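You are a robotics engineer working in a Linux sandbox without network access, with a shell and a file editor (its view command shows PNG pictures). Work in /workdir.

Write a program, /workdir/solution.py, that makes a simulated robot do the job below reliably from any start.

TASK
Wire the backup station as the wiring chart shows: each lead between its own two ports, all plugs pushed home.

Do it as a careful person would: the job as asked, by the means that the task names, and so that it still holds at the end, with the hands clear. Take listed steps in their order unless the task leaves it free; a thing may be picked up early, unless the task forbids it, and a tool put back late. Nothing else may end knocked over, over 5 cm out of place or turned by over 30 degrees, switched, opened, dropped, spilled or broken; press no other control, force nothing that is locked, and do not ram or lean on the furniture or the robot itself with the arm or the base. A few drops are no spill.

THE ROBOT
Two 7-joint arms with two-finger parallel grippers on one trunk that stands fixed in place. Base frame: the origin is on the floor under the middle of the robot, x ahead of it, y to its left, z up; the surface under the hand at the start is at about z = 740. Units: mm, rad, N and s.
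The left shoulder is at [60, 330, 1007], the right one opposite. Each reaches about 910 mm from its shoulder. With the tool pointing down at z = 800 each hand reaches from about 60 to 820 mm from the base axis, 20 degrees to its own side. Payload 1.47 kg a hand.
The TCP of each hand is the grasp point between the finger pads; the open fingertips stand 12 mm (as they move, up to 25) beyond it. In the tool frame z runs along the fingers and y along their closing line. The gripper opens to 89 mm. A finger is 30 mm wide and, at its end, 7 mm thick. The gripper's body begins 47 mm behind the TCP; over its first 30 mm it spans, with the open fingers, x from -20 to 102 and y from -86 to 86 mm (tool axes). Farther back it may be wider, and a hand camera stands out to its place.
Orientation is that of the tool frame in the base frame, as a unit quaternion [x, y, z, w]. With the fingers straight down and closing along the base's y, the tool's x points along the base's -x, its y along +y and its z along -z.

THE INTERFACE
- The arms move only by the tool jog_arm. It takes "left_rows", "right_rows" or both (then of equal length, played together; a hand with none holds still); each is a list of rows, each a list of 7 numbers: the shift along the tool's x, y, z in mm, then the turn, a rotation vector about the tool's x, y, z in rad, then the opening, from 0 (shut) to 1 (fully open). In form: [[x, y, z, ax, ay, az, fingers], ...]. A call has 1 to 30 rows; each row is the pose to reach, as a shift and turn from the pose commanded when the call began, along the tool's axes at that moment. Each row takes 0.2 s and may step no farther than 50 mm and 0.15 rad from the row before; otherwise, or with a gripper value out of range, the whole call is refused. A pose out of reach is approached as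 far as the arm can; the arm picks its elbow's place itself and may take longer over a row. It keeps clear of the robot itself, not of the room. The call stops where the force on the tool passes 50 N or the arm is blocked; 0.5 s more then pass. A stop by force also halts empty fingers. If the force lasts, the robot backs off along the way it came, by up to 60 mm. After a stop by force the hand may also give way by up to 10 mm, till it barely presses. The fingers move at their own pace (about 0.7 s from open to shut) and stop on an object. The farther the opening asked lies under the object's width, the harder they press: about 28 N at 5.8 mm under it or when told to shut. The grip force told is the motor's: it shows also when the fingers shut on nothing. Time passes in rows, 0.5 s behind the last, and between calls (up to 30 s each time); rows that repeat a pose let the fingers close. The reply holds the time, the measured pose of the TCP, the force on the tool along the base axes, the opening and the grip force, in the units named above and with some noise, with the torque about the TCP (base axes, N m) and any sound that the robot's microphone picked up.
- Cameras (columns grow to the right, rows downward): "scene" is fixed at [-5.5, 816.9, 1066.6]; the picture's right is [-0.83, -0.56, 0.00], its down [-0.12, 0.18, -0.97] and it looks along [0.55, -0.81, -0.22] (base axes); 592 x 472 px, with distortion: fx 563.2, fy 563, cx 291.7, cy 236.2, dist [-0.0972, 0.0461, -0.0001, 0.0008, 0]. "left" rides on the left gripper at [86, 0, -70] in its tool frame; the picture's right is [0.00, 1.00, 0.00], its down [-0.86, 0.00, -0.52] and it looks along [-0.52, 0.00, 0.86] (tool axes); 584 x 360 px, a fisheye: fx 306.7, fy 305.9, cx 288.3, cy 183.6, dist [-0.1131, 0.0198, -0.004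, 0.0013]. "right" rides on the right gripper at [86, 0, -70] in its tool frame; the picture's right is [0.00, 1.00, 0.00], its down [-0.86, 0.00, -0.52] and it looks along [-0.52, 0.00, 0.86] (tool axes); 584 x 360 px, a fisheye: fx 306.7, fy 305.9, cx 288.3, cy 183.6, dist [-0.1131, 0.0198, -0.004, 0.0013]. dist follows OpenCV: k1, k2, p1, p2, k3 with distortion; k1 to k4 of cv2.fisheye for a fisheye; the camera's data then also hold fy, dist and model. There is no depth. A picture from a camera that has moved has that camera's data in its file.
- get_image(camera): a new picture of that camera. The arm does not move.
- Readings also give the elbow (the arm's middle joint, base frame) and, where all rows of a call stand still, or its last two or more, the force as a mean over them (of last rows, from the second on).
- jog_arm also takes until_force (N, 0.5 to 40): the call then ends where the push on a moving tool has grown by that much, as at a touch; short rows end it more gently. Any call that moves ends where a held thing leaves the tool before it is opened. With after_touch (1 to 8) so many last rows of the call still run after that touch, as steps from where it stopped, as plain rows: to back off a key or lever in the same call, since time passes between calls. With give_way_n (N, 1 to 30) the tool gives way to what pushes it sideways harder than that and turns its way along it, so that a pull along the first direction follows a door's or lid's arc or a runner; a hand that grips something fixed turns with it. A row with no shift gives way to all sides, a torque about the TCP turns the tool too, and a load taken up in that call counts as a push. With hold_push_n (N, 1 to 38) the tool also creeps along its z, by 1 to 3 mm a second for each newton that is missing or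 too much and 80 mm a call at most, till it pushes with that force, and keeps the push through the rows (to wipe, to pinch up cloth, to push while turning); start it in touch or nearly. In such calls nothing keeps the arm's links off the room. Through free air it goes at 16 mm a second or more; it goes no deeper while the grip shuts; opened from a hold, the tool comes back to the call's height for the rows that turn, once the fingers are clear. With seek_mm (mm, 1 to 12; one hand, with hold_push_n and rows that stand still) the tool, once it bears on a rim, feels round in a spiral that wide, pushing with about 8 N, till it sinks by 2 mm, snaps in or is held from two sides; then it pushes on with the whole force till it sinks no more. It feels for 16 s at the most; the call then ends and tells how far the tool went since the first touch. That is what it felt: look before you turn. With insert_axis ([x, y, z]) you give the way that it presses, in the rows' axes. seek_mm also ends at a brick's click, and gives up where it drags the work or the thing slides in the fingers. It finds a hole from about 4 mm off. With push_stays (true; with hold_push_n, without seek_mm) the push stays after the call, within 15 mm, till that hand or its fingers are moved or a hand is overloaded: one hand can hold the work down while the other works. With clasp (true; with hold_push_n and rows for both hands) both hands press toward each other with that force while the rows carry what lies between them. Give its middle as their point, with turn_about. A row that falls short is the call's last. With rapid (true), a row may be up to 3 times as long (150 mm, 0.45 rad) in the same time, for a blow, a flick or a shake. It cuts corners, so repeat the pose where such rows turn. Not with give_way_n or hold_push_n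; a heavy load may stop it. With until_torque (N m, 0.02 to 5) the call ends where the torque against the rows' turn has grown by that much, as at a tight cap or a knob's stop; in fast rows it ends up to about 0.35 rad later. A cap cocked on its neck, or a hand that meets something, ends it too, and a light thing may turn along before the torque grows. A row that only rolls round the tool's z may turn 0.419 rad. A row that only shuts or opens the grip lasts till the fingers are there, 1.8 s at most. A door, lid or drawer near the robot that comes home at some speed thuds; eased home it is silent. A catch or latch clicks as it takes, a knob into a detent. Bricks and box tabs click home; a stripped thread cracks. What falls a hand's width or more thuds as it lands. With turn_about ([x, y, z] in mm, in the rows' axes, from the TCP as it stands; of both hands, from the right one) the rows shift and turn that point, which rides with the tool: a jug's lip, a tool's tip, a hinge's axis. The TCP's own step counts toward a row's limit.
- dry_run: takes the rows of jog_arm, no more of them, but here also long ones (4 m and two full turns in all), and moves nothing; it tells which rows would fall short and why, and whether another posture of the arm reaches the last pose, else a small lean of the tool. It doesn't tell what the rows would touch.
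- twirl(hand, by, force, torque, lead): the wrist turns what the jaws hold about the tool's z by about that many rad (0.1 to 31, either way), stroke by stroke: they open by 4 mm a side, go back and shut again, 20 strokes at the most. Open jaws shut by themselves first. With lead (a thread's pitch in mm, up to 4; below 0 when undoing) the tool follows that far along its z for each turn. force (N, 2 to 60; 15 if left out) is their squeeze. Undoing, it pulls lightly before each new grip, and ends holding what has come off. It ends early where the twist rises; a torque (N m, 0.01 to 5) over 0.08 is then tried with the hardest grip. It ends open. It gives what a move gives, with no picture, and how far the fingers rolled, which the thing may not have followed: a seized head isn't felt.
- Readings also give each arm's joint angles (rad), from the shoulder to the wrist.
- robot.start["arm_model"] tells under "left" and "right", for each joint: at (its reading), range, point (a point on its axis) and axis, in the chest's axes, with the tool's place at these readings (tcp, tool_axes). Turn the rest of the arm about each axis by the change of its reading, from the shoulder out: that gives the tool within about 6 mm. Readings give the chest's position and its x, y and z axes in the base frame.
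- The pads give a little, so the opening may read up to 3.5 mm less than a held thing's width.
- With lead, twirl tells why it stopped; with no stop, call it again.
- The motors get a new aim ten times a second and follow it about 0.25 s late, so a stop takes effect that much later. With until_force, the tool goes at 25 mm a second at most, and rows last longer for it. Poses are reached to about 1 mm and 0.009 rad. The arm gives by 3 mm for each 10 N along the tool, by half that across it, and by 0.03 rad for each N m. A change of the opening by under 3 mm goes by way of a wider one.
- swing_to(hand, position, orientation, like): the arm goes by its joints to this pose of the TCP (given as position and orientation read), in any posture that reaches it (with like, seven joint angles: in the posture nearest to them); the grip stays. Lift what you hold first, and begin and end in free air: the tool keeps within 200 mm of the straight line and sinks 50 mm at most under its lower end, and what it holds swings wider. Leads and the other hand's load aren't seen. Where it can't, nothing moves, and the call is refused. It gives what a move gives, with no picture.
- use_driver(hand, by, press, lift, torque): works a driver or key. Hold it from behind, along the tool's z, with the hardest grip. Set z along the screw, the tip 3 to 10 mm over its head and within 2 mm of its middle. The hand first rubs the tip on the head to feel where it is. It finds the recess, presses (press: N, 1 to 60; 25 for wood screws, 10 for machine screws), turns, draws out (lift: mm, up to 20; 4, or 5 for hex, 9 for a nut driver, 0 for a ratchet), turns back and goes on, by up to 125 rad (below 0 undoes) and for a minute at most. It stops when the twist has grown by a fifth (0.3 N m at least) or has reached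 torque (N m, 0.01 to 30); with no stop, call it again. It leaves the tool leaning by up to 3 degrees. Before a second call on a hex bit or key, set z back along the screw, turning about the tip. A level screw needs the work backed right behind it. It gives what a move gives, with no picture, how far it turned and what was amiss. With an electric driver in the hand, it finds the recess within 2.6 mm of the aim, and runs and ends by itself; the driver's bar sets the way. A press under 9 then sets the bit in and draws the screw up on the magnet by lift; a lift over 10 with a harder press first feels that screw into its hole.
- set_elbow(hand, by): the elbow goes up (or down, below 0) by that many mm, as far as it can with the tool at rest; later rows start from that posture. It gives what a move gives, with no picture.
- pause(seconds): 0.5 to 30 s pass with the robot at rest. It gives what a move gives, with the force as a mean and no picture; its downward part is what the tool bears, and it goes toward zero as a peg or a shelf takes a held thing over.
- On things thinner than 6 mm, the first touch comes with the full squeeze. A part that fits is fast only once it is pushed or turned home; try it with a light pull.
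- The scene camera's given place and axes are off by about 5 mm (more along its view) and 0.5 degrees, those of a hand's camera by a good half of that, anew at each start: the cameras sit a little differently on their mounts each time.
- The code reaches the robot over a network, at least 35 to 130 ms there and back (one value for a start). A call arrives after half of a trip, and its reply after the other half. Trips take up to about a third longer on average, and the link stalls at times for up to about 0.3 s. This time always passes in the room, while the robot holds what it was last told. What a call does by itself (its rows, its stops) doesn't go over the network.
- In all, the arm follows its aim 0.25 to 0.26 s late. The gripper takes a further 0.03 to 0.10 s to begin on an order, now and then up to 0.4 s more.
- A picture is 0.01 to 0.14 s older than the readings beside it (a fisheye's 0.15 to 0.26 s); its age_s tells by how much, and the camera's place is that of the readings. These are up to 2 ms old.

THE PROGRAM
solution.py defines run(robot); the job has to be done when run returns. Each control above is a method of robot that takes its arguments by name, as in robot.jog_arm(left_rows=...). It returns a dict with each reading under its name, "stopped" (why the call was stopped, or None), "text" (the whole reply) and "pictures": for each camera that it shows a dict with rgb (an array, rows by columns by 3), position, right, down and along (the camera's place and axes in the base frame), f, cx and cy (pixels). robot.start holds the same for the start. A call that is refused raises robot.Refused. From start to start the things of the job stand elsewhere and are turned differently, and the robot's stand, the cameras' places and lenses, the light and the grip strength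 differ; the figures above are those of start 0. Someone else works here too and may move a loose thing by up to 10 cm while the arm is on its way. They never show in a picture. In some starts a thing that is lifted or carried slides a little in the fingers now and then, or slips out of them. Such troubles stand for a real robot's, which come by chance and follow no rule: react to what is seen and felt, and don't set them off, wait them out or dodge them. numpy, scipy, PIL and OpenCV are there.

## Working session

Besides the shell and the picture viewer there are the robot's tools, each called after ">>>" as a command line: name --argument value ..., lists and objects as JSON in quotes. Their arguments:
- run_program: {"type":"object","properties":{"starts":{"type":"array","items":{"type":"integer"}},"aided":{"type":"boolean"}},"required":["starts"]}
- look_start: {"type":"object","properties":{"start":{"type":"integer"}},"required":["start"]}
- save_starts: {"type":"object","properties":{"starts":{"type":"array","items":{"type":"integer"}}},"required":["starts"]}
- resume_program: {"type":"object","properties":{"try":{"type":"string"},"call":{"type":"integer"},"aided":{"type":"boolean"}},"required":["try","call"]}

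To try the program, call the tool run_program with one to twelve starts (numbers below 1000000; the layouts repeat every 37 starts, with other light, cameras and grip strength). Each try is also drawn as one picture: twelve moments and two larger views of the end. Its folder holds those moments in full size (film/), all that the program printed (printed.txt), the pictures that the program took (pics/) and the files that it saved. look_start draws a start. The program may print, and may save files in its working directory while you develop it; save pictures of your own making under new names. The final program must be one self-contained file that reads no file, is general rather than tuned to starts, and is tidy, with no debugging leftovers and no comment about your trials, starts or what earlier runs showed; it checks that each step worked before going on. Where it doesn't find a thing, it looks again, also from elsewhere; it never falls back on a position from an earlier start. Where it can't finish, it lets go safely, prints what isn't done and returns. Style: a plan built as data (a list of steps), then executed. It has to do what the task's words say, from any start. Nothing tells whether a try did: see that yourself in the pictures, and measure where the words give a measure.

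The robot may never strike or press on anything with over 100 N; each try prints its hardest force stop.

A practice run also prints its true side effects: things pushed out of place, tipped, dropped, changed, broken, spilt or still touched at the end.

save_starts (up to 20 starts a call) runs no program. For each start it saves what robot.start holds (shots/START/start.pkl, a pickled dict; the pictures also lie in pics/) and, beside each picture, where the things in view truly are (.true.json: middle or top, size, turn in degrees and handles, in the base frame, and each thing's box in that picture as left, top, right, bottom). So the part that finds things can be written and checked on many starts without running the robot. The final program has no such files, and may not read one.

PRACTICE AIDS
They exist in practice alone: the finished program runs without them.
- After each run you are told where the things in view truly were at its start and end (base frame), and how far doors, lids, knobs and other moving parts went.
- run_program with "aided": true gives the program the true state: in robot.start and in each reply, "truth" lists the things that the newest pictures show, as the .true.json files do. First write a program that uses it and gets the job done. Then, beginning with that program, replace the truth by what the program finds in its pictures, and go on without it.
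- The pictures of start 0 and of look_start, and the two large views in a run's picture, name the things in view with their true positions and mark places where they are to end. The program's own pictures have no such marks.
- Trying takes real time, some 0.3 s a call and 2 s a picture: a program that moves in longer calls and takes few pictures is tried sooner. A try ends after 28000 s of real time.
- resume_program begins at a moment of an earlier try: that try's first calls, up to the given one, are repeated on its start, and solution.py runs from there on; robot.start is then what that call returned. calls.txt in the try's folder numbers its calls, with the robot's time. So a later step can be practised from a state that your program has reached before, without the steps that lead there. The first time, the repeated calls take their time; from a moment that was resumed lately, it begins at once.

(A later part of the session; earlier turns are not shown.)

```bash
cd /workdir; ls; cat mk.sh; wc -l src/*; cat src/e_job.py
```

```text
__pycache__
boxes.py
cal.pkl
chk.py
core.py
crops.py
dat.py
det.pkl
dev.py
dv.py
ev.py
exp1.py
fing.py
geo.py
kin.py
lay.pkl
lay.py
lg.py
m.py
mk.sh
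mont.py
mot.py
pics
rowfind.py
rows.pkl
runs
shots
solution.py
src
start0
t1.py
t2.py
t3.py
t4.py
t5.py
t6.py
t7.py
top.py
tv.py
v
#!/bin/bash
# mk.sh final | dev
cd /workdir
cat src/a_model.py src/b_vision.py src/c_hand.py src/d_plan.py src/e_job.py > core.py
cp core.py solution.py
[ "$1" = dev ] && cat dev.py >> solution.py
python -m py_compile solution.py && wc -l core.py
   81 src/a_model.py
  362 src/b_vision.py
  143 src/c_hand.py
  148 src/d_plan.py
  433 src/e_job.py
 1167 total


# ---------------------------------------------------------------- the job

SURVEY = [(-125, 330), (-125, -90)]  # spots to look at, which together show the whole table
SEARCH = [(-125, -370), (-125, 120), (-20, 530), (-20, -510)]
CLEAR = 0.5  # the score of a sighting that can be trusted
FRONT_STRIP = -72  # a plug that lies nearer to the devices is hard to take


class Job:
    """What is known of the station, and the steps that wire it."""

    def __init__(self, robot):
        self.rig = Rig(robot)
        self.hands = [Hand(self.rig, name) for name in ('left', 'right')]
        self.parked = set()
        self.bezels = []
        self.chart = None
        self.filled = set()
        self.sightings = {colour: [] for colour in LEADS}
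        self.duds = []  # sightings at which the fingers found no plug
        self.clutter = np.ones(np.ptp(TABLE, axis=1), np.float32)
        self.load = None  # the hand that holds a plug, the plug as it lay, and the pose that it was taken in
        self.setbacks = 0
        self.chance = np.random.default_rng(0)

    def varied(self, cost):
        """A cost, blurred the more the oftener a step went wrong, so that other ways get their turn."""
        return cost + self.chance.uniform(0, 15 * max(0, self.setbacks - 0.5))

    # -------- getting about

    @property
    def boxes(self):
        return FIXTURES + [seated_box(port) for port in self.filled]

    def set_frame(self, frame):
        turn = frame.yaw - self.rig.frame.yaw
        self.rig.frame = frame
        for hand in self.hands:
            hand.aim = hand.aim._replace(yaw=hand.aim.yaw - turn)
            hand.aim = hand.pose

    def travel(self, hand, goal, step=45):
        self.make_room(hand)
        self.parked.discard(hand)
        hand.go(*route(hand.aim, goal, hand.opening, self.boxes), step=step)

    def park(self, hand):
        if hand not in self.parked:
            frame = self.rig.frame
            rest = Pose(frame.point([300, hand.side * 500, frame.origin[2] + 260]),
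                        hand.side * np.clip(hand.side * (hand.aim.yaw + frame.yaw), 35, 380) - frame.yaw)
            hand.go(*route(hand.aim, rest, hand.opening, self.boxes))
            self.parked.add(hand)

    def make_room(self, hand):
        """Gets the other hand out of this one's way."""
        self.park(next(other for other in self.hands if other is not hand))

    def cheapest(self, options, way_of):
        """Of (cost, hand, choice) options, the cheapest whose way its arm can follow; None if there is none."""
        for _, hand, choice in sorted(options, key=lambda o: self.varied(o[0]) + 8 * (o[1] in self.parked))[:24]:
            self.make_room(hand)
            if hand.can_follow(way_of(hand, choice)):
                return hand, choice
        return None, None

    def go_to_look(self, choices):
        """Brings the hand that suits best to one of some (cost, pose) choices; returns it, or None if none can."""
        options = [(cost + hand.effort(goal) + np.linalg.norm(goal.at - hand.aim.at) / 40, hand, goal)
                   for cost, pose in choices for hand in self.hands for goal in hand.windings(pose)]
        hand, goal = self.cheapest(options, lambda h, goal: route(h.aim, goal, h.opening, self.boxes))
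        if hand:
            self.travel(hand, goal)
        return hand

    # -------- looking

    def note_bezels(self, picture):
        self.bezels += [(*self.rig.frame.to_base([x, y, 0])[:2], weight) for x, y, weight in find_bezels(picture)]

    def fit_frame(self):
        middle, yaw, count = fit_row(self.bezels)
        if count >= 6:
            self.set_frame(Frame((*middle, self.rig.frame.origin[2]), yaw))
        return count >= 6

    def find_station(self):
        shifts = {hand.name: hand.mount_shift for hand in self.hands}
        for name, data in self.rig.robot.start['pictures'].items():
            self.note_bezels(Picture(data, self.rig.frame, shifts.get(name, (0, 0, 0))))
        for hand, (aside, turn) in itertools.product(self.hands, ((200, 25), (350, 50))):
            if self.fit_frame():
                return
            for pose in hand.windings(Pose(np.array([330, hand.side * aside, 300]), hand.side * turn, 15))[:1]:
                hand.go(pose)
                self.note_bezels(hand.picture())
        if not self.fit_frame():
            raise Setback('the row of ports is not to be seen')

    def read_chart(self):
        for x, y, pitch in ((-140, 45, 58), (-260, 45, 40), (-160, 110, 55), (-160, -20, 55)):
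            hand = self.go_to_look([(0, Pose(np.array([x, y, 290]), 0, pitch))])
            self.chart = hand and read_chart(hand.picture())
            if self.chart:
                return
        raise Setback('the chart can not be read')

    def loose_count(self, colour):
        return 2 - sum(self.chart[port] == colour for port in self.filled)

    def loose_plugs(self, colour):
        return self.sightings[colour][:self.loose_count(colour)]

    def look(self, hand):
        """Takes a picture of the table, and notes the open ports, the loose plugs and the clutter in it."""
        picture = hand.picture()
        for port in self.filled & open_ports(picture).keys():
            print(f'{port.name} is open again')
            self.filled.remove(port)
        view = TopView(picture, self.boxes)
        rows, columns = np.nonzero(view.valid)
        self.clutter[tuple((np.c_[rows, columns] + view.corner - TABLE[:, 0]).T)] = view.clutter[rows, columns]
        for colour in filter(self.loose_count, LEADS):
            unseen = [plug for plug in self.sightings[colour] if not view.shows(plug.at)]
            seen = [plug._replace(score=plug.score - 0.08 * sum(plug.distance(dud) < 10 for dud in self.duds))
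                    for plug in view.plugs(colour)]
            self.sightings[colour] = clearest(unseen + seen, 18)
        return view

    def look_over(self, spot):
        hand = self.go_to_look(viewpoints(*spot))
        return hand and self.look(hand)

    def survey(self):
        for view in filter(None, map(self.look_over, SURVEY)):
            self.note_bezels(view.picture)
        self.fit_frame()

    def check_ports(self):
        """Looks along the whole row for ports that have come open."""
        for y in (300, 70, -130, -300):
            self.look_over((-90, y))

    def search(self, colour):
        """Looks over the table until a loose plug of that colour shows; of two, returns that nearer to the devices."""
        ports_y = [port.y for port in PORTS if self.chart[port] == colour]
        x, y = next((plug.at[:2] for plug in self.sightings[colour]), (-125, np.mean(ports_y)))
        spots = [(np.clip(x - 40, -125, -20), y)] + sorted(SURVEY + SEARCH, key=lambda spot: abs(spot[1] - y))
        for count, spot in enumerate(spots):
            if any(plug.score > CLEAR - 0.03 * count for plug in self.loose_plugs(colour)):
                break
            self.look_over(spot)
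        plugs = self.loose_plugs(colour)
        if not plugs:
            raise Setback(f'no loose {colour} plug is to be seen')
        return max((plug for plug in plugs if plug.score > 0.55 * plugs[0].score or plug is plugs[0]),
                   key=lambda plug: plug.at[0] + self.varied(0) * 2)

    def free_spots(self, near):
        """Places on the table in front of the row, the barest and nearest first."""
        crowding = cv2.filter2D(self.clutter, -1, disc(36).astype(np.float32))
        spots = corners(range(-205, -93, 16), range(-480, 541, 20), (0,))
        costs = [crowding[tuple((spot[:2] - TABLE[:, 0]).astype(int))] + 1.2 * np.linalg.norm((spot - near)[:2])
                 for spot in spots]
        return spots[np.argsort(costs)]

    def feel_table(self):
        """Finds the table's height by a light touch on a bare spot."""
        near = next(hand.aim.at for hand in self.hands if hand not in self.parked)
        hand = self.go_to_look((rank, Pose(spot + UP * 95)) for rank, spot in enumerate(self.free_spots(near)[:30]))
        if not hand:
            raise Setback('no hand reaches a bare spot')
        hand.opening = 30
        hand.go(hand.aim.at_height(60))
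        if all(hand.move(hand.aim.at_height(z), step, until_force=4) for z, step in ((32, 5), (18, 1.2), (0, 2))):
            raise Setback('the table was not felt')
        error = hand.pose.at[2] - finger_length(hand.opening)
        hand.go(hand.aim.at_height(95))
        self.set_frame(Frame(self.rig.frame.origin + UP * error, self.rig.frame.yaw))

    # -------- taking plugs

    def choose_grip(self, plug, port):
        """The best grip; one that can't go on to the port is charged for the second grip that it makes necessary."""
        def way_of(hand, grip):
            way = route(hand.aim, grip.pose, grip.opening, self.boxes)
            if grip.home:
                way += [grip.pose.at_height(95), grip.home.moved([-45, 0, 35]), grip.home.moved(OVERREACH)]
            return way

        handy = plug._replace(at=np.array([-150, port.y if port else 0, plug.at[2]]), yaw=0)
        detour = 50 + min(direct_cost(self.hands, handy, port, self.boxes), 100)
        _, grip = self.cheapest([(cost + detour * (not grip.home), grip.hand, grip)
                                 for cost, grip in grips(self.hands, plug, port, self.boxes)], way_of)
        if not grip:
            raise Setback(f'no grip reaches the {plug.colour} plug')
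        return grip

    def look_closely(self, plug, grip):
        """Looks from just above a grip; returns the view and the plug as it lies now."""
        hand, pose = grip.hand, grip.pose.at_height(125)._replace(pitch=max(grip.pose.pitch - 8, 0))
        while clearance(pose, grip.opening, self.boxes) < 12:
            pose = pose.moved(UP * 15)
        hand.opening = grip.opening
        self.travel(hand, pose if hand.strain(pose) < 20 else pose._replace(pitch=grip.pose.pitch))
        view = self.look(hand)
        near = [other for other in self.sightings[plug.colour] if view.shows(other.at) and other.distance(plug) < 150]
        if not near:
            self.sightings[plug.colour] = [other for other in self.sightings[plug.colour] if other.distance(plug) > 30]
            raise Setback(f'the {plug.colour} plug is not where it was seen')
        return view, min(near, key=lambda other: other.distance(plug) - 150 * other.score)

    def lower(self, hand, goal):
        """Comes down gently on a pose; returns how far above it the hand was stopped."""
        hand.settle()
        if not hand.move(goal, step=2, until_force=4):
            hand.go(hand.aim.moved(UP * 0.8))
        return hand.pose.at[2] - goal.at[2]

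    def grasp(self, plug, grip, shift):
        """Comes down by a shift off the grip, slides to it, shuts on the plug and draws it back to that place."""
        hand, off = grip.hand, shift * heading(grip.pose.yaw)
        self.travel(hand, grip.pose.moved(off + UP * 17))
        if self.lower(hand, grip.pose.moved(off)) > 6:
            raise Setback(f'a finger came down on something beside the {plug.colour} plug')
        if shift and not hand.move(grip.pose.at_height(hand.aim.at[2]), step=5, until_force=12):
            raise Setback(f'the fingers can not slide along the {plug.colour} plug')
        hand.set_opening(0)
        self.load = hand, plug._replace(yaw=hand.pose.yaw - grip.turn), hand.pose
        self.sightings[plug.colour] = [other._replace(score=0.6 * other.score) for other in self.sightings[plug.colour]
                                       if other.distance(plug) > 10]
        width, excess = hand.width, hand.width - span_across(plug, grip.turn)
        if grip.turn % 180 == 0 and not plug.kind.round and abs(width - plug.kind.height) < 1.5:
            self.tip_over()
            raise Setback(f'the {plug.colour} plug stood on its edge')
        if not (-2.5 < excess < 1 if grip.turn == 0 else -15 < excess < 4):
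            self.duds += [plug] * (excess < 0)
            self.let_go()
            raise Setback(f'the grip on the {plug.colour} plug reads {width:.1f} mm')
        if shift:
            hand.go(hand.aim.moved(off + UP * 3), step=10)

    def take(self, plug, port):
        """Looks at a plug until it lies as expected, and grasps it; returns the grip."""
        for _ in range(3):
            expected = plug
            view, plug = self.look_closely(plug, self.choose_grip(plug, port))
            if plug.distance(expected) < 40 and abs(wrap(plug.yaw - expected.yaw)) < 30:
                break
        grip = self.choose_grip(plug, port)
        _, grip.hand.opening, shift = min(landings(view, plug, grip, self.boxes), key=lambda way: self.varied(way[0]))
        self.grasp(plug, grip, shift)
        return grip

    # -------- moving the held plug

    def carry(self, goal):
        hand = self.load[0]
        width = hand.width
        hand.go(hand.aim.at_height(max(hand.aim.at[2], 80)), step=15)
        if np.linalg.norm(hand.force) > 4.5:
            raise Setback('the plug is caught')
        self.travel(hand, goal, step=25)
        if abs(hand.width - width) > 2.5:
            raise Setback('the plug has slipped')

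    def let_go(self):
        hand, self.load = self.load[0], None
        hand.set_opening(max(hand.width + 11, 22))
        hand.go(hand.aim.moved(-38 * hand.aim.axes[:, 2]))

    def tip_over(self):
        """Leans a plug that is held on its edge over, so that it falls flat."""
        hand, plug, taken = self.load
        leaning = [pose_to_bring(plug, taken, plug._replace(at=plug.at + UP * 12), roll) for roll in (45, -45)]
        options = [(hand.strain(pose), hand, pose) for pose in leaning if clearance(pose, 22, self.boxes) > 5]
        _, pose = self.cheapest(options, lambda _, pose: [pose])
        if pose:
            hand.go(taken.moved(UP * 12), pose, step=10)
        self.let_go()

    def draw_out(self, port):
        """Drags the held plug along the table, away from the devices, which also pushes its neighbours on."""
        hand, plug, _ = self.load
        places = [plug._replace(at=np.array([x, *plug.at[1:]]), yaw=plug.yaw + 12) for x in (-82, -97, -112, -127)]
        laid = min(places, key=lambda laid: min(direct_cost(self.hands, laid, port, self.boxes), 200) - laid.at[0] / 3)
        goal = hand.aim.moved(laid.at - plug.at + UP)
        if hand.move(goal.moved([-16, 0, 0]), step=5, until_force=12):
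            hand.go(goal, step=10)
        self.let_go()
        self.sightings[plug.colour].insert(0, laid._replace(score=0.8))

    def put_down(self, port=None):
        """Lays the held plug on a bare spot from which it can go to a port."""
        hand, plug, taken = self.load
        near = plug.at if port is None else np.array([plug.at[0], (3 * plug.at[1] + port.y) / 4, 0])
        options = []
        for rank, spot in enumerate(self.free_spots(near)[:60]):
            for yaw, strangeness in ((plug.yaw, 0), (wrap(plug.yaw) / 2, 8), (0, 16)):
                laid = plug._replace(at=spot + UP * plug.kind.height / 2, yaw=yaw, score=0.8)
                poses = [pose for pose in hand.windings(pose_to_bring(plug, taken, laid))
                         if abs(pose.yaw - hand.aim.yaw) < 200 and clearance(pose, hand.width + 11, self.boxes) > 5]
                onward = direct_cost(self.hands, laid, port, self.boxes) if poses else np.inf
                options += [(onward + strangeness + hand.effort(pose) + 2 * rank, hand, (laid, pose))
                            for pose in poses if onward < np.inf]
            if sum(cost < 40 for cost, _, _ in options) >= 4:
                break
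        _, choice = self.cheapest(options, lambda h, choice: route(h.aim, choice[1], h.opening, self.boxes))
        if not choice:
            raise Setback(f'there is no place to lay the {plug.colour} plug')
        laid, pose = choice
        self.carry(pose.moved(UP * 12))
        self.lower(hand, pose)
        self.let_go()
        self.sightings[plug.colour].insert(0, laid)

    def insert(self, port, grip):
        hand, plug, taken = self.load
        home = pose_to_bring(plug, taken, seated(plug.colour, port), grip.home.roll)._replace(yaw=grip.home.yaw)
        self.carry(home.moved([-42, 0, 0]))
        nearby = [(abs(other.y - port.y), off) for other, off in open_ports(hand.picture()).items()]
        home = home.moved([0, min(nearby + [(130, 0)])[1], 0])
        for seek in (5, 9):
            hand.go(home.moved([-plug.kind.tip - 7, 0, 0]))
            hand.settle()
            hand.jog([hand.aim] * 5, hold_push_n=20, seek_mm=seek, insert_axis=hand.aim.axes[0].tolist())
            hand.aim = hand.pose
            if 'heard: snap' in self.rig.reply['text']:
                self.filled.add(port)
                self.let_go()
                return
            hand.go(hand.aim.moved([-16, 0, 0]), step=5)
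            if hand.width < plug.kind.width - 3:
                break
        hand.go(hand.aim.moved([-25, 0, 0]))
        raise Setback(f'the {plug.colour} plug did not go into {port.name}')

    # -------- the steps of wiring

    def clear_port(self, port):
        """Draws out the plugs of other leads that would be out of reach under a plug in that port."""
        for colour in LEADS:
            for plug in self.loose_plugs(colour):
                if (colour != self.chart[port] and plug.score > 0.4
                        and plug.at[0] > FRONT_STRIP and abs(plug.at[1] - port.y) < 75):
                    self.take(plug, None)
                    self.draw_out(None)

    def connect(self, port):
        """Brings a loose plug of the chart's colour to a port, by way of a better place if need be."""
        colour = self.chart[port]
        for _ in range(3):
            grip = self.take(self.search(colour), port)
            if grip.home:
                self.insert(port, grip)
                return
            if self.load[1].at[0] > FRONT_STRIP:
                self.draw_out(port)
            else:
                self.put_down(port)
        raise Setback(f'no grip takes the {colour} plug to {port.name}')

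    def recover(self):
        """Lays down what is held, and lifts the hands off the table."""
        if self.load:
            self.load[0].set_opening(0)
        if self.load and self.load[0].width > 6:
            try:
                self.put_down()
            except Setback as setback:
                print(f'while laying a plug down: {setback}')
        if self.load:
            hand, _, taken = self.load
            if hand.width > 6:
                hand.move(hand.aim.at_height(taken.at[2]), step=4, until_force=6)
            self.let_go()
        for hand in self.hands:
            if hand.aim.at[2] < 95:
                hand.move(hand.aim.at_height(95))

    def withdraw(self):
        for hand in self.hands:
            self.park(hand)


# ---------------------------------------------------------------- the plan

PREPARATION = [('find_station',), ('read_chart',), ('survey',), ('feel_table',)]
ROUNDS = 3


def wiring_steps(job):
    """The steps for all open ports, lead by lead and the right-hand port first, and a check of the whole row."""
    ports = [port for colour in lead_order(job.chart, job.sightings) for port in reversed(PORTS)
             if job.chart[port] == colour and port not in job.filled]
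    return [(action, port) for port in ports for action in ('clear_port', 'connect')] + [('check_ports',)]


def execute(job, step, tries=4):
    """Runs one step, again if it goes wrong; tells whether it was done."""
    action, *ports = step
    for job.setbacks in range(tries):
        try:
            getattr(job, action)(*ports)
            return True
        except Setback as setback:
            print(f'{action}: {setback}')
        try:
            job.recover()
        except Setback as setback:
            print(f'recover: {setback}')
        if ports and ports[0] in job.filled:
            return True
    return False


def run(robot):
    job = Job(robot)
    if not all(execute(job, step) for step in PREPARATION):
        print('Not done: nothing is wired.')
        return
    for _ in range(ROUNDS):
        if len(job.filled) < len(PORTS):
            for step in wiring_steps(job):
                execute(job, step)
    execute(job, ('withdraw',))
    for port in PORTS:
        if port not in job.filled:
            print(f'Not done: the {job.chart[port]} lead is not in {port.name}.')
    print(f'{len(job.filled)} of {len(PORTS)} plugs are home.')
```

```bash
cd /workdir; cat src/a_model.py src/c_hand.py src/d_plan.py; cat dev.py
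```

```text
"""Wires the backup station as its chart shows.

All work is done in the station's frame: x runs into the devices from the plane of their ports, y along the row
to the left, z up from the table. Lengths are in mm, angles in degrees unless a name says otherwise.
"""
import functools
import itertools
import time
from collections import namedtuple

import cv2
import numpy as np
from scipy.ndimage import map_coordinates
from scipy.spatial.transform import Rotation

# ---------------------------------------------------------------- the station and its leads

Kind = namedtuple('Kind', 'width height length tip tip_width tip_height round')
USB = Kind(17, 11, 30, 11, 12, 4.6, False)
VIDEO = Kind(21, 11, 30, 11, 14, 4.6, False)
DC = Kind(12, 12, 30, 12, 5.5, 5.5, True)
SLEEVE = 9  # length of the sleeve between a plug's body and its cable
LEADS = {'red': DC, 'black': DC, 'white': VIDEO, 'yellow': USB, 'blue': USB}

Port = namedtuple('Port', 'name y kind')
PORTS = [
    Port('card station DATA', 375, USB), Port('desk drive DATA', 255, USB),
    Port('hub USB 1', 153, USB), Port('hub USB 2', 91, USB),
    Port('hub VIDEO', 29, VIDEO), Port('hub DC IN', -33, DC),
    Port('monitor VIDEO', -140, VIDEO), Port('monitor DC IN', -210, DC),
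    Port('power station 19 V', -314, DC), Port('power station 12 V', -376, DC),
]
PORT_HEIGHT = 36

# Boxes as spans in x, y and z: the devices, the monitor's screen, a handle and the back rail.
FIXTURES = [
    ((0, 114), (321, 433), (0, 93)), ((0, 114), (223, 291), (0, 133)), ((0, 114), (-65, 189), (0, 83)),
    ((0, 114), (-247, -103), (0, 71)), ((0, 114), (-409, -283), (0, 121)), ((25, 70), (-247, -103), (0, 153)),
    ((40, 62), (-397, -295), (0, 151)), ((110, 137), (-468, 468), (0, 36)),
]
WALL = ((165, 900), (-2000, 2000), (0, 2000))
TABLE = np.array([(-260, 160), (-635, 635)])
TABLE_Z = 740  # about; a touch tells it better

# ---------------------------------------------------------------- the hand

FULL_OPENING = 89
EYE = np.array([86., 0, -70])
EYE_AXES = np.array([[0, 1, 0], [-0.8552, 0, -0.5183], [-0.5183, 0, 0.8552]])
SHOULDER = np.array([60., 330, 0])  # the left one, from the chest
# Boxes in the tool's frame: the gripper's body in two parts, its drive, the camera and the wrist.
HAND_BOXES = [
    ((-22, 22), (-55, 55), (-77, -47)), ((-35, 35), (-62, 62), (-130, -77)), ((-60, -35), (-35, 35), (-130, -85)),
    ((35, 107), (-25, 25), (-110, -62)), ((-50, 50), (-50, 50), (-200, -130)),
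]
FINGERS_DOWN = np.diag([-1., 1, -1])
UP = np.array([0, 0, 1.])


def heading(yaw):
    return np.array([np.cos(np.radians(yaw)), np.sin(np.radians(yaw)), 0])


def wrap(angle):
    return (angle + 180) % 360 - 180


def corners(*spans):
    return np.array(list(itertools.product(*spans)), float)


def finger_length(opening):
    """How far the fingertips stand beyond the TCP."""
    return float(np.interp(opening, [0, 20, 40, 60, 75, 89], [24.6, 24.8, 23.8, 20.8, 17, 12]))


def finger_boxes(opening):
    """The pads, fingers and knuckles as boxes in the tool's frame."""
    half, end = opening / 2, finger_length(opening)
    parts = [(7.5, end - 18, end), (14, end - 48, end - 16), (26, end - 62, end - 42), (42, end - 85, end - 60)]
    return [((-15, 15), (side * half, side * (half + thick)), (z0, z1)) for side in (-1, 1) for thick, z0, z1 in parts]


# ---------------------------------------------------------------- moving a hand

class Setback(Exception):
    """Something went wrong with a step, which may be tried again."""


class Pose(namedtuple('Pose', 'at yaw pitch roll', defaults=(0, 0, 0))):
    """A pose of the TCP. The yaw counts on past a full turn, as the wrist winds; pitch points the fingers ahead."""

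    @property
    def axes(self):
        return Rotation.from_euler('ZXY', [self.yaw, self.roll, -self.pitch], degrees=True).as_matrix() @ FINGERS_DOWN

    def moved(self, shift):
        return self._replace(at=self.at + shift)

    def at_height(self, z):
        return self.moved(UP * (z - self.at[2]))


def path(start, goals, step, turn=8):
    """Poses in small steps from a start through some goals."""
    poses = []
    for goal in goals:
        first, last = (np.r_[pose.at, pose[1:]] for pose in (start, goal))
        count = int(max(np.linalg.norm((last - first)[:3]) / step, abs(last - first)[3:].sum() / turn)) + 1
        poses += [Pose(row[:3], *row[3:]) for row in np.linspace(first, last, count + 1)[1:]]
        start = goal
    return poses


class Rig:
    """The robot, its newest readings and the frame in which they are told."""

    def __init__(self, robot):
        self.robot, self.reply, self.frame = robot, dict(robot.start), Frame()

    def call(self, control, **arguments):
        try:
            self.reply.update(getattr(self.robot, control)(**arguments))
        except self.robot.Refused as refusal:
            raise Setback(f'{control} was refused: {refusal}') from refusal
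        return self.reply


class Hand:
    """One arm with its gripper and camera."""

    def __init__(self, rig, name):
        self.rig, self.name = rig, name
        self.side = 1 if name == 'left' else -1
        self.shoulder = rig.reply['chest position'] + SHOULDER * (1, self.side, 1)
        self.opening = min(self.width, FULL_OPENING)
        self.mount_shift = find_mount_shift(Picture(rig.reply['pictures'][name], rig.frame, opening=self.width))
        self.aim = Pose(np.zeros(3), self.side * (np.degrees(self._read('joint angles')[6]) + 160))
        self.aim = self.pose

    def _read(self, what):
        return np.array(self.rig.reply[f'{self.name}_{what}'], float)

    @property
    def width(self):
        return float(self._read('grip_width'))

    @property
    def force(self):
        return self._read('contact_force') @ self.rig.frame.axes

    @property
    def pose(self):
        axes = self.rig.frame.axes.T @ Rotation.from_quat(self._read('orientation')).as_matrix()
        yaw, roll, lean = Rotation.from_matrix(axes @ FINGERS_DOWN).as_euler('ZXY', degrees=True)
        return Pose(self.rig.frame.point(self._read('position')), self.aim.yaw + wrap(yaw - self.aim.yaw), -lean, roll)

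    def picture(self):
        time.sleep(0.25)  # a picture is that much older than the camera place given with it
        data = self.rig.call('get_image', camera=self.name)['pictures'][self.name]
        return Picture(data, self.rig.frame, self.mount_shift, self.width)

    def strain(self, pose):
        """How near a pose is to the limits of the arm's length and of its wrist: 0 well within, infinite beyond."""
        fingers, outward = pose.axes[:, 2], pose.at - self.rig.frame.point(self.shoulder)
        flange = outward - 247 * fingers
        stretch = np.hypot(flange @ fingers, np.linalg.norm(np.cross(flange, fingers)) - 76)
        twist = self.side * (pose.yaw - np.degrees(np.arctan2(outward[1], outward[0])))
        margins = np.array([(645 - stretch) / 35, (twist + 38) / 18, (393 - twist) / 18])
        return 30 * np.maximum(0, 1 - margins).sum() if margins.min() > 0 else np.inf

    def effort(self, pose):
        return self.strain(pose) + abs(pose.yaw - self.aim.yaw) / 40

    def windings(self, pose):
        """The pose in each winding of the wrist that may reach it."""
        poses = [pose._replace(yaw=wrap(pose.yaw) + turns * 360) for turns in (-1, 0, 1)]
        return [pose for pose in poses if self.strain(pose) < np.inf]

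    def can_follow(self, goals):
        """Whether the arm reaches these poses in turn, as far as rotation vectors can tell the way."""
        poses = itertools.takewhile(lambda pose: abs(pose.yaw - self.aim.yaw) < 300, path(self.aim, goals, 400, 40))
        return 'short' not in self.rig.call('dry_run', **self._rows(poses))['text']

    def _rows(self, poses):
        back, turn, rows = self.aim.axes.T, np.zeros(3), []
        for pose in poses:
            short = Rotation.from_matrix(back @ pose.axes).as_rotvec()
            long = short * (1 - 2 * np.pi / (np.linalg.norm(short) + 1e-9))
            turn = long if np.linalg.norm(long - turn) < np.linalg.norm(short - turn) and short.any() else short
            rows.append(np.r_[back @ (pose.at - self.aim.at), turn, self.opening / FULL_OPENING].tolist())
        return {f'{self.name}_rows': rows}

    def jog(self, poses, **options):
        """Runs through some poses in one call; tells whether the hand got to the last."""
        stopped = self.rig.call('jog_arm', **self._rows(poses), **options)['stopped']
        self.aim, goal = poses[len(poses) // 2], poses[-1]
        reached = self.pose
        arrived = (not stopped and np.linalg.norm(reached.at - goal.at) < 5
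                   and abs(np.subtract(reached[1:], goal[1:])).max() < 2.5)
        self.aim = goal if arrived else reached
        return arrived

    def move(self, goal, step=45, **options):
        """Goes straight to a pose; tells whether the hand got there."""
        poses = path(self.aim, [goal], step)
        return all(self.jog(poses[first:first + 20], **options) for first in range(0, len(poses), 20))

    def go(self, *goals, step=45):
        """Goes through some poses, which it has to reach."""
        for goal in goals:
            if not (self.move(goal, step) or not self.rig.reply['stopped'] and self.move(goal, step)):
                raise Setback(f'the {self.name} hand fell short: {self.rig.reply["stopped"] or "out of reach"}')

    def settle(self):
        """Takes out what the hand stands off its aim."""
        goal = self.aim
        if np.linalg.norm(self.pose.at - goal.at) > 1.6:
            self.aim = self.pose
            self.go(goal)

    def set_opening(self, opening):
        self.opening = opening
        self.jog([self.aim] * 2)


# ---------------------------------------------------------------- planning ways and grips

TRAVEL_HEIGHTS = (95, 135, 175, 215)
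FLOOR = 0.8  # what is left between the fingertips and the table at a grip
# Turns of the hand against the plug, each with its cost and its best pitch. Only 0 can go on to a port.
TURNS = {0: (0, 8), 180: (12, 8), 90: (10, 20), -90: (10, 20), 35: (40, 14), -35: (40, 14), 60: (45, 20), -60: (45, 20)}
PITCHES = (2, 8, 14, 20, 27)
OVERREACH = np.array([12, 0, 0])  # how far beyond its home an arm must reach to push a plug there

Grip = namedtuple('Grip', 'hand pose turn opening home')


@functools.lru_cache
def hand_points(opening):
    """Points all through the hand, in the tool's frame."""
    return np.vstack([corners(*[np.linspace(a, b, int(abs(b - a) / 11) + 2) for a, b in box])
                      for box in finger_boxes(opening) + HAND_BOXES])


def clearance(pose, opening, boxes):
    """The least room between the hand and some boxes; below 0 where it runs into them."""
    points = pose.at + hand_points(round(opening)) @ pose.axes.T
    spans = np.array(boxes + [WALL], float)[:, None]
    return np.maximum(spans[..., 0] - points, points - spans[..., 1]).max(2).min()


def route(start, goal, opening, boxes):
    """A way up, across and down, as low as the boxes allow."""
    room = min(18, 2 + 0.3 * np.linalg.norm((goal.at - start.at)[:2]) + 0.2 * abs(goal.yaw - start.yaw))
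    for height in TRAVEL_HEIGHTS:
        above = [pose.at_height(max(height, pose.at[2])) for pose in (start, goal)]
        if all(clearance(pose, opening, boxes) > room for pose in above[:1] + path(above[0], above[1:], 25, 20)):
            break
    rise = above[:1] if above[0].at[2] > start.at[2] + 1 else []
    return rise + above[1:] + ([goal] if above[1].at[2] > goal.at[2] else [])


def viewpoints(x, y):
    """Poses, each with a cost, from which a hand's camera looks over the table round a spot."""
    for yaw, pitch in itertools.product((0, 35, -35), (0, 18)):
        pose = Pose(np.zeros(3), yaw, pitch)
        eye = (x, y, 0) + 295 * (UP - np.tan(np.radians(26 + 0.7 * pitch)) * heading(yaw))
        yield abs(yaw) / 2 + pitch, pose.moved(eye - pose.axes @ EYE)


def seated(colour, port):
    """A plug as it stands when pushed home."""
    return Plug(colour, np.array([-port.kind.length / 2, port.y, PORT_HEIGHT]))


def seated_box(port):
    half = port.kind.width / 2
    return (-port.kind.length - SLEEVE, 0), (port.y - half, port.y + half), (PORT_HEIGHT - 7, PORT_HEIGHT + 7)


def span_across(plug, turn):
    """The plug's extent along the closing line of a hand that is turned against it."""
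    return abs(heading(turn)) @ (plug.kind.width, plug.kind.length, 0)


def grip_pose(plug, turn, pitch):
    """The pose in which the fingertips stand beside a plug, with its front part ahead of them."""
    pose = Pose(np.zeros(3), plug.yaw + turn, pitch)
    tips = corners((-15, 15), (0,), (finger_length(20),)) @ pose.axes.T
    middle = plug.at - (8 if turn % 180 else 4 if plug.kind.round else 5.5) * heading(pose.yaw)
    return pose._replace(at=np.append((middle - tips.mean(0))[:2], FLOOR - tips[:, 2].min()))


def pose_to_bring(plug, grip, target, roll=0):
    """The pose that brings a plug, taken in a grip pose, to where a target plug stands."""
    in_hand = grip.axes.T @ (plug.at - grip.at) * (1, 0, 1)
    pose = Pose(target.at, grip.yaw + wrap(target.yaw - plug.yaw), grip.pitch, roll)
    return pose.moved(-pose.axes @ in_hand)


def grips(hands, plug, port, boxes, turns=TURNS):
    """All ways to take a plug, each with a cost; one with a home pose can go straight on to the port."""
    found = []
    for turn, pitch in itertools.product(turns, PITCHES):
        pose, opening = grip_pose(plug, turn, pitch), span_across(plug, turn) + 10
        room = min(clearance(pose.moved(UP * lift), opening, boxes) for lift in (0, 30, 60))
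        if room < 0.5:
            continue
        cost = TURNS[turn][0] + abs(pitch - TURNS[turn][1]) + 4 * max(0, 9 - room)
        rolls = () if turn or not port else (0, 15, -15, 30, -30) if plug.kind.round else (0,)
        homes = [pose_to_bring(plug, pose, seated(plug.colour, port), roll) for roll in rolls]
        homes = [(home, abs(home.roll) + 2 * max(0, pitch - 14) + 4 * max(0, 5 - room))
                 for home in homes if (room := clearance(home, opening, FIXTURES)) > 0]
        for hand in hands:
            for start in hand.windings(pose):
                grip, effort = Grip(hand, start, turn, opening, None), cost + hand.effort(start)
                found.append((effort, grip))
                found += [(effort + home_cost + hand.strain(end.moved(OVERREACH)), grip._replace(home=end))
                          for home, home_cost in homes for end in hand.windings(home) if abs(end.yaw - start.yaw) < 200]
    return [(cost, grip) for cost, grip in found if cost < np.inf]


def direct_cost(hands, plug, port, boxes):
    """What the best grip costs that takes a plug as it points, and straight on to the port if one is given."""
    return min((cost for cost, grip in grips(hands, plug, port, boxes, [0]) if grip.home or not port), default=np.inf)


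def landings(view, plug, grip, boxes):
    """Ways for the fingers to get beside a plug: a cost, an opening, and how far ahead of the grip they come down.

    From there they slide along the plug, which pushes away a cable that lies across it.
    """
    itself = np.zeros(view.valid.shape, np.uint8)
    for points in plug.parts:
        view.draw(itself, points)
    around = 1 - cv2.dilate(itself, disc(2))
    middle = (grip.pose.at + grip.pose.axes[:, 2] * finger_length(20))[:2] - view.corner
    ahead, aside = heading(grip.pose.yaw), heading(grip.pose.yaw + 90)

    def under_fingers(image, half, first, last):
        across = np.arange(half - 1.5, half + 8)
        cells = middle + corners(np.arange(first, last), np.r_[across, -across]) @ [ahead[:2], aside[:2]]
        return map_coordinates(image * around, cells.T, order=1).sum()

    found = []
    for wider, shift in itertools.product((0, -3, 6, 14), (0,) if grip.turn % 180 else range(-70, 71, 10)):
        opening = grip.opening + wider
        if (wider or shift) and min(clearance(grip.pose.moved(along * ahead + UP * lift), opening, boxes)
                                    for along in (0, shift / 2, shift) for lift in (0, 30, 60)) < 3:
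            continue
        cost = under_fingers(view.clutter, opening / 2, shift - 16, shift + 21) + 0.6 * abs(wider)
        if shift:
            own_cable = ramp(view.maps[plug.colour], 0.3, 0.9)
            cost += 25 + abs(shift) / 5 + under_fingers(own_cable, opening / 2, min(shift, 0) - 16, max(shift, 0) + 16) / 3
        found.append((cost, opening, shift))
    return found


def lead_order(chart, sightings):
    """The leads from right to left, unless another order leaves fewer loose plugs under wired cables."""
    ports = {colour: [port.y for port in PORTS if chart[port] == colour] for colour in LEADS}

    def covered(wired, loose):
        bight = (-230, np.mean(ports[wired]) - 15)
        cable = np.vstack([np.linspace((-30, y), bight, 30) for y in ports[wired]])
        grasps = [(plug.at - 6 * heading(plug.yaw))[:2] for plug in sightings[loose][:2]]
        return sum(1 - ramp(np.linalg.norm(cable - at, axis=1).min(), 20, 55) for at in grasps)

    costs = {(first, later): covered(first, later) + 0.2 * (sum(ports[first]) > sum(ports[later]))
             for first, later in itertools.permutations(LEADS, 2)}
    return min(itertools.permutations(LEADS), key=lambda order: sum(map(costs.get, itertools.combinations(order, 2))))


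# ================================================================ development logging (not part of the final program)
import pickle as _pk, inspect as _ins, sys as _sys, traceback as _tb
_LOG = open('log.txt', 'w'); _PICS = []; _JOB = [None]
def _log(*a):
    print(*a, file=_LOG); _LOG.flush()
def _things(r):
    T = r.get('truth')
    return (T['things'] if isinstance(T, dict) else T) or []
def _f(v):
    if isinstance(v, Plug): return f'{v.colour}@{v.at[:2].round(1)}/{v.yaw:.0f}/s{v.score:.2f}'+'E'*v.on_edge
    if isinstance(v, Port): return v.name
    if isinstance(v, Hand): return v.name
    if isinstance(v, Pose): return f'{v.at.round(1)}y{v.yaw:.0f}p{v.pitch:.0f}r{v.roll:.0f}'
    if isinstance(v, Grip): return f'Grip({v.hand.name} {_f(v.pose)} turn{v.turn} home={_f(v.home)})'
    if isinstance(v, TopView): return 'view'
    if isinstance(v, tuple): return '(' + ','.join(_f(x) for x in v) + ')'
    if isinstance(v, float): return f'{v:.1f}'
    return str(v)[:80]
_N = [0]
_call0 = Rig.call
def _call(self, control, **k):
    r = _call0(self, control, **k); _N[0] += 1
    if control == 'dry_run':
        if 'short' in r['text']: _log(f'      #{_N[0]} dry', r['text'][:170])
    elif control != 'get_image':
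        h = 'left' if 'left_rows' in k else 'right'; H = [x for x in _JOB[0].hands if x.name == h][0]
        extra = [l[:170] for l in r['text'].split('\n') if not l.startswith(('left_', 'right_', 'chest', 'clock')) and 'joints allow' not in l]
        _log(f"      #{_N[0]} t{r['clock']} {h[0]} {_f(H.pose)} F{H.force.round(0)} w{H.width} ez{r[h+'_elbow'][2]:.0f} q7 {r[h+'_joint angles'][6]}", {a: b for a, b in k.items() if 'rows' not in a and a != 'insert_axis'} or '', *extra)
    return r
Rig.call = _call
_pic0 = Hand.picture
def _picture(self):
    p = _pic0(self); J = _JOB[0]
    p.things = _things(self.rig.reply); p.frame = self.rig.frame
    stack = [f.function for f in _ins.stack()[1:12] if not f.function.startswith('_') and f.function != 'wrapped']
    _PICS.append(dict(n=_N[0], hand=self.name, stack=stack, things=p.things, frame=(self.rig.frame.origin, self.rig.frame.yaw), shift=self.mount_shift,
                      opening=self.width, filled=[q.name for q in J.filled], load=J.load and (tuple(J.load[1]), tuple(J.load[2])), target=_T[0] and tuple(_T[0]),
                      data={a: b for a, b in self.rig.reply['pictures'][self.name].items() if a != 'rgb'}))
    _pk.dump(_PICS, open('pics.pkl', 'wb')); _log(f'      #{_N[0]} PIC {len(_PICS)-1}', stack[:2])
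    return p
Hand.picture = _picture
_T = [None]
def _trace(name):
    f = getattr(Job, name)
    def wrapped(self, *a, **k):
        _JOB[0] = self
        if name == 'look_closely': _T[0] = a[0]
        _log(name, *[_f(x) for x in a])
        try: r = f(self, *a, **k)
        except Setback as e: _log('  !!', name, e); raise
        if r is not None: _log('  ->', name, _f(r))
        if name in ('survey', 'feel_table', 'find_station'): _log('  frame', self.rig.frame.origin.round(1), round(self.rig.frame.yaw, 2), {c: [_f(p) for p in v] for c, v in self.sightings.items()} if name == 'survey' else '')
        return r
    setattr(Job, name, wrapped)
for _n in 'find_station read_chart survey feel_table connect search choose_grip look_closely grasp tip_over draw_out put_down insert recover withdraw check_ports'.split():
    if hasattr(Job, _n): _trace(_n)
```

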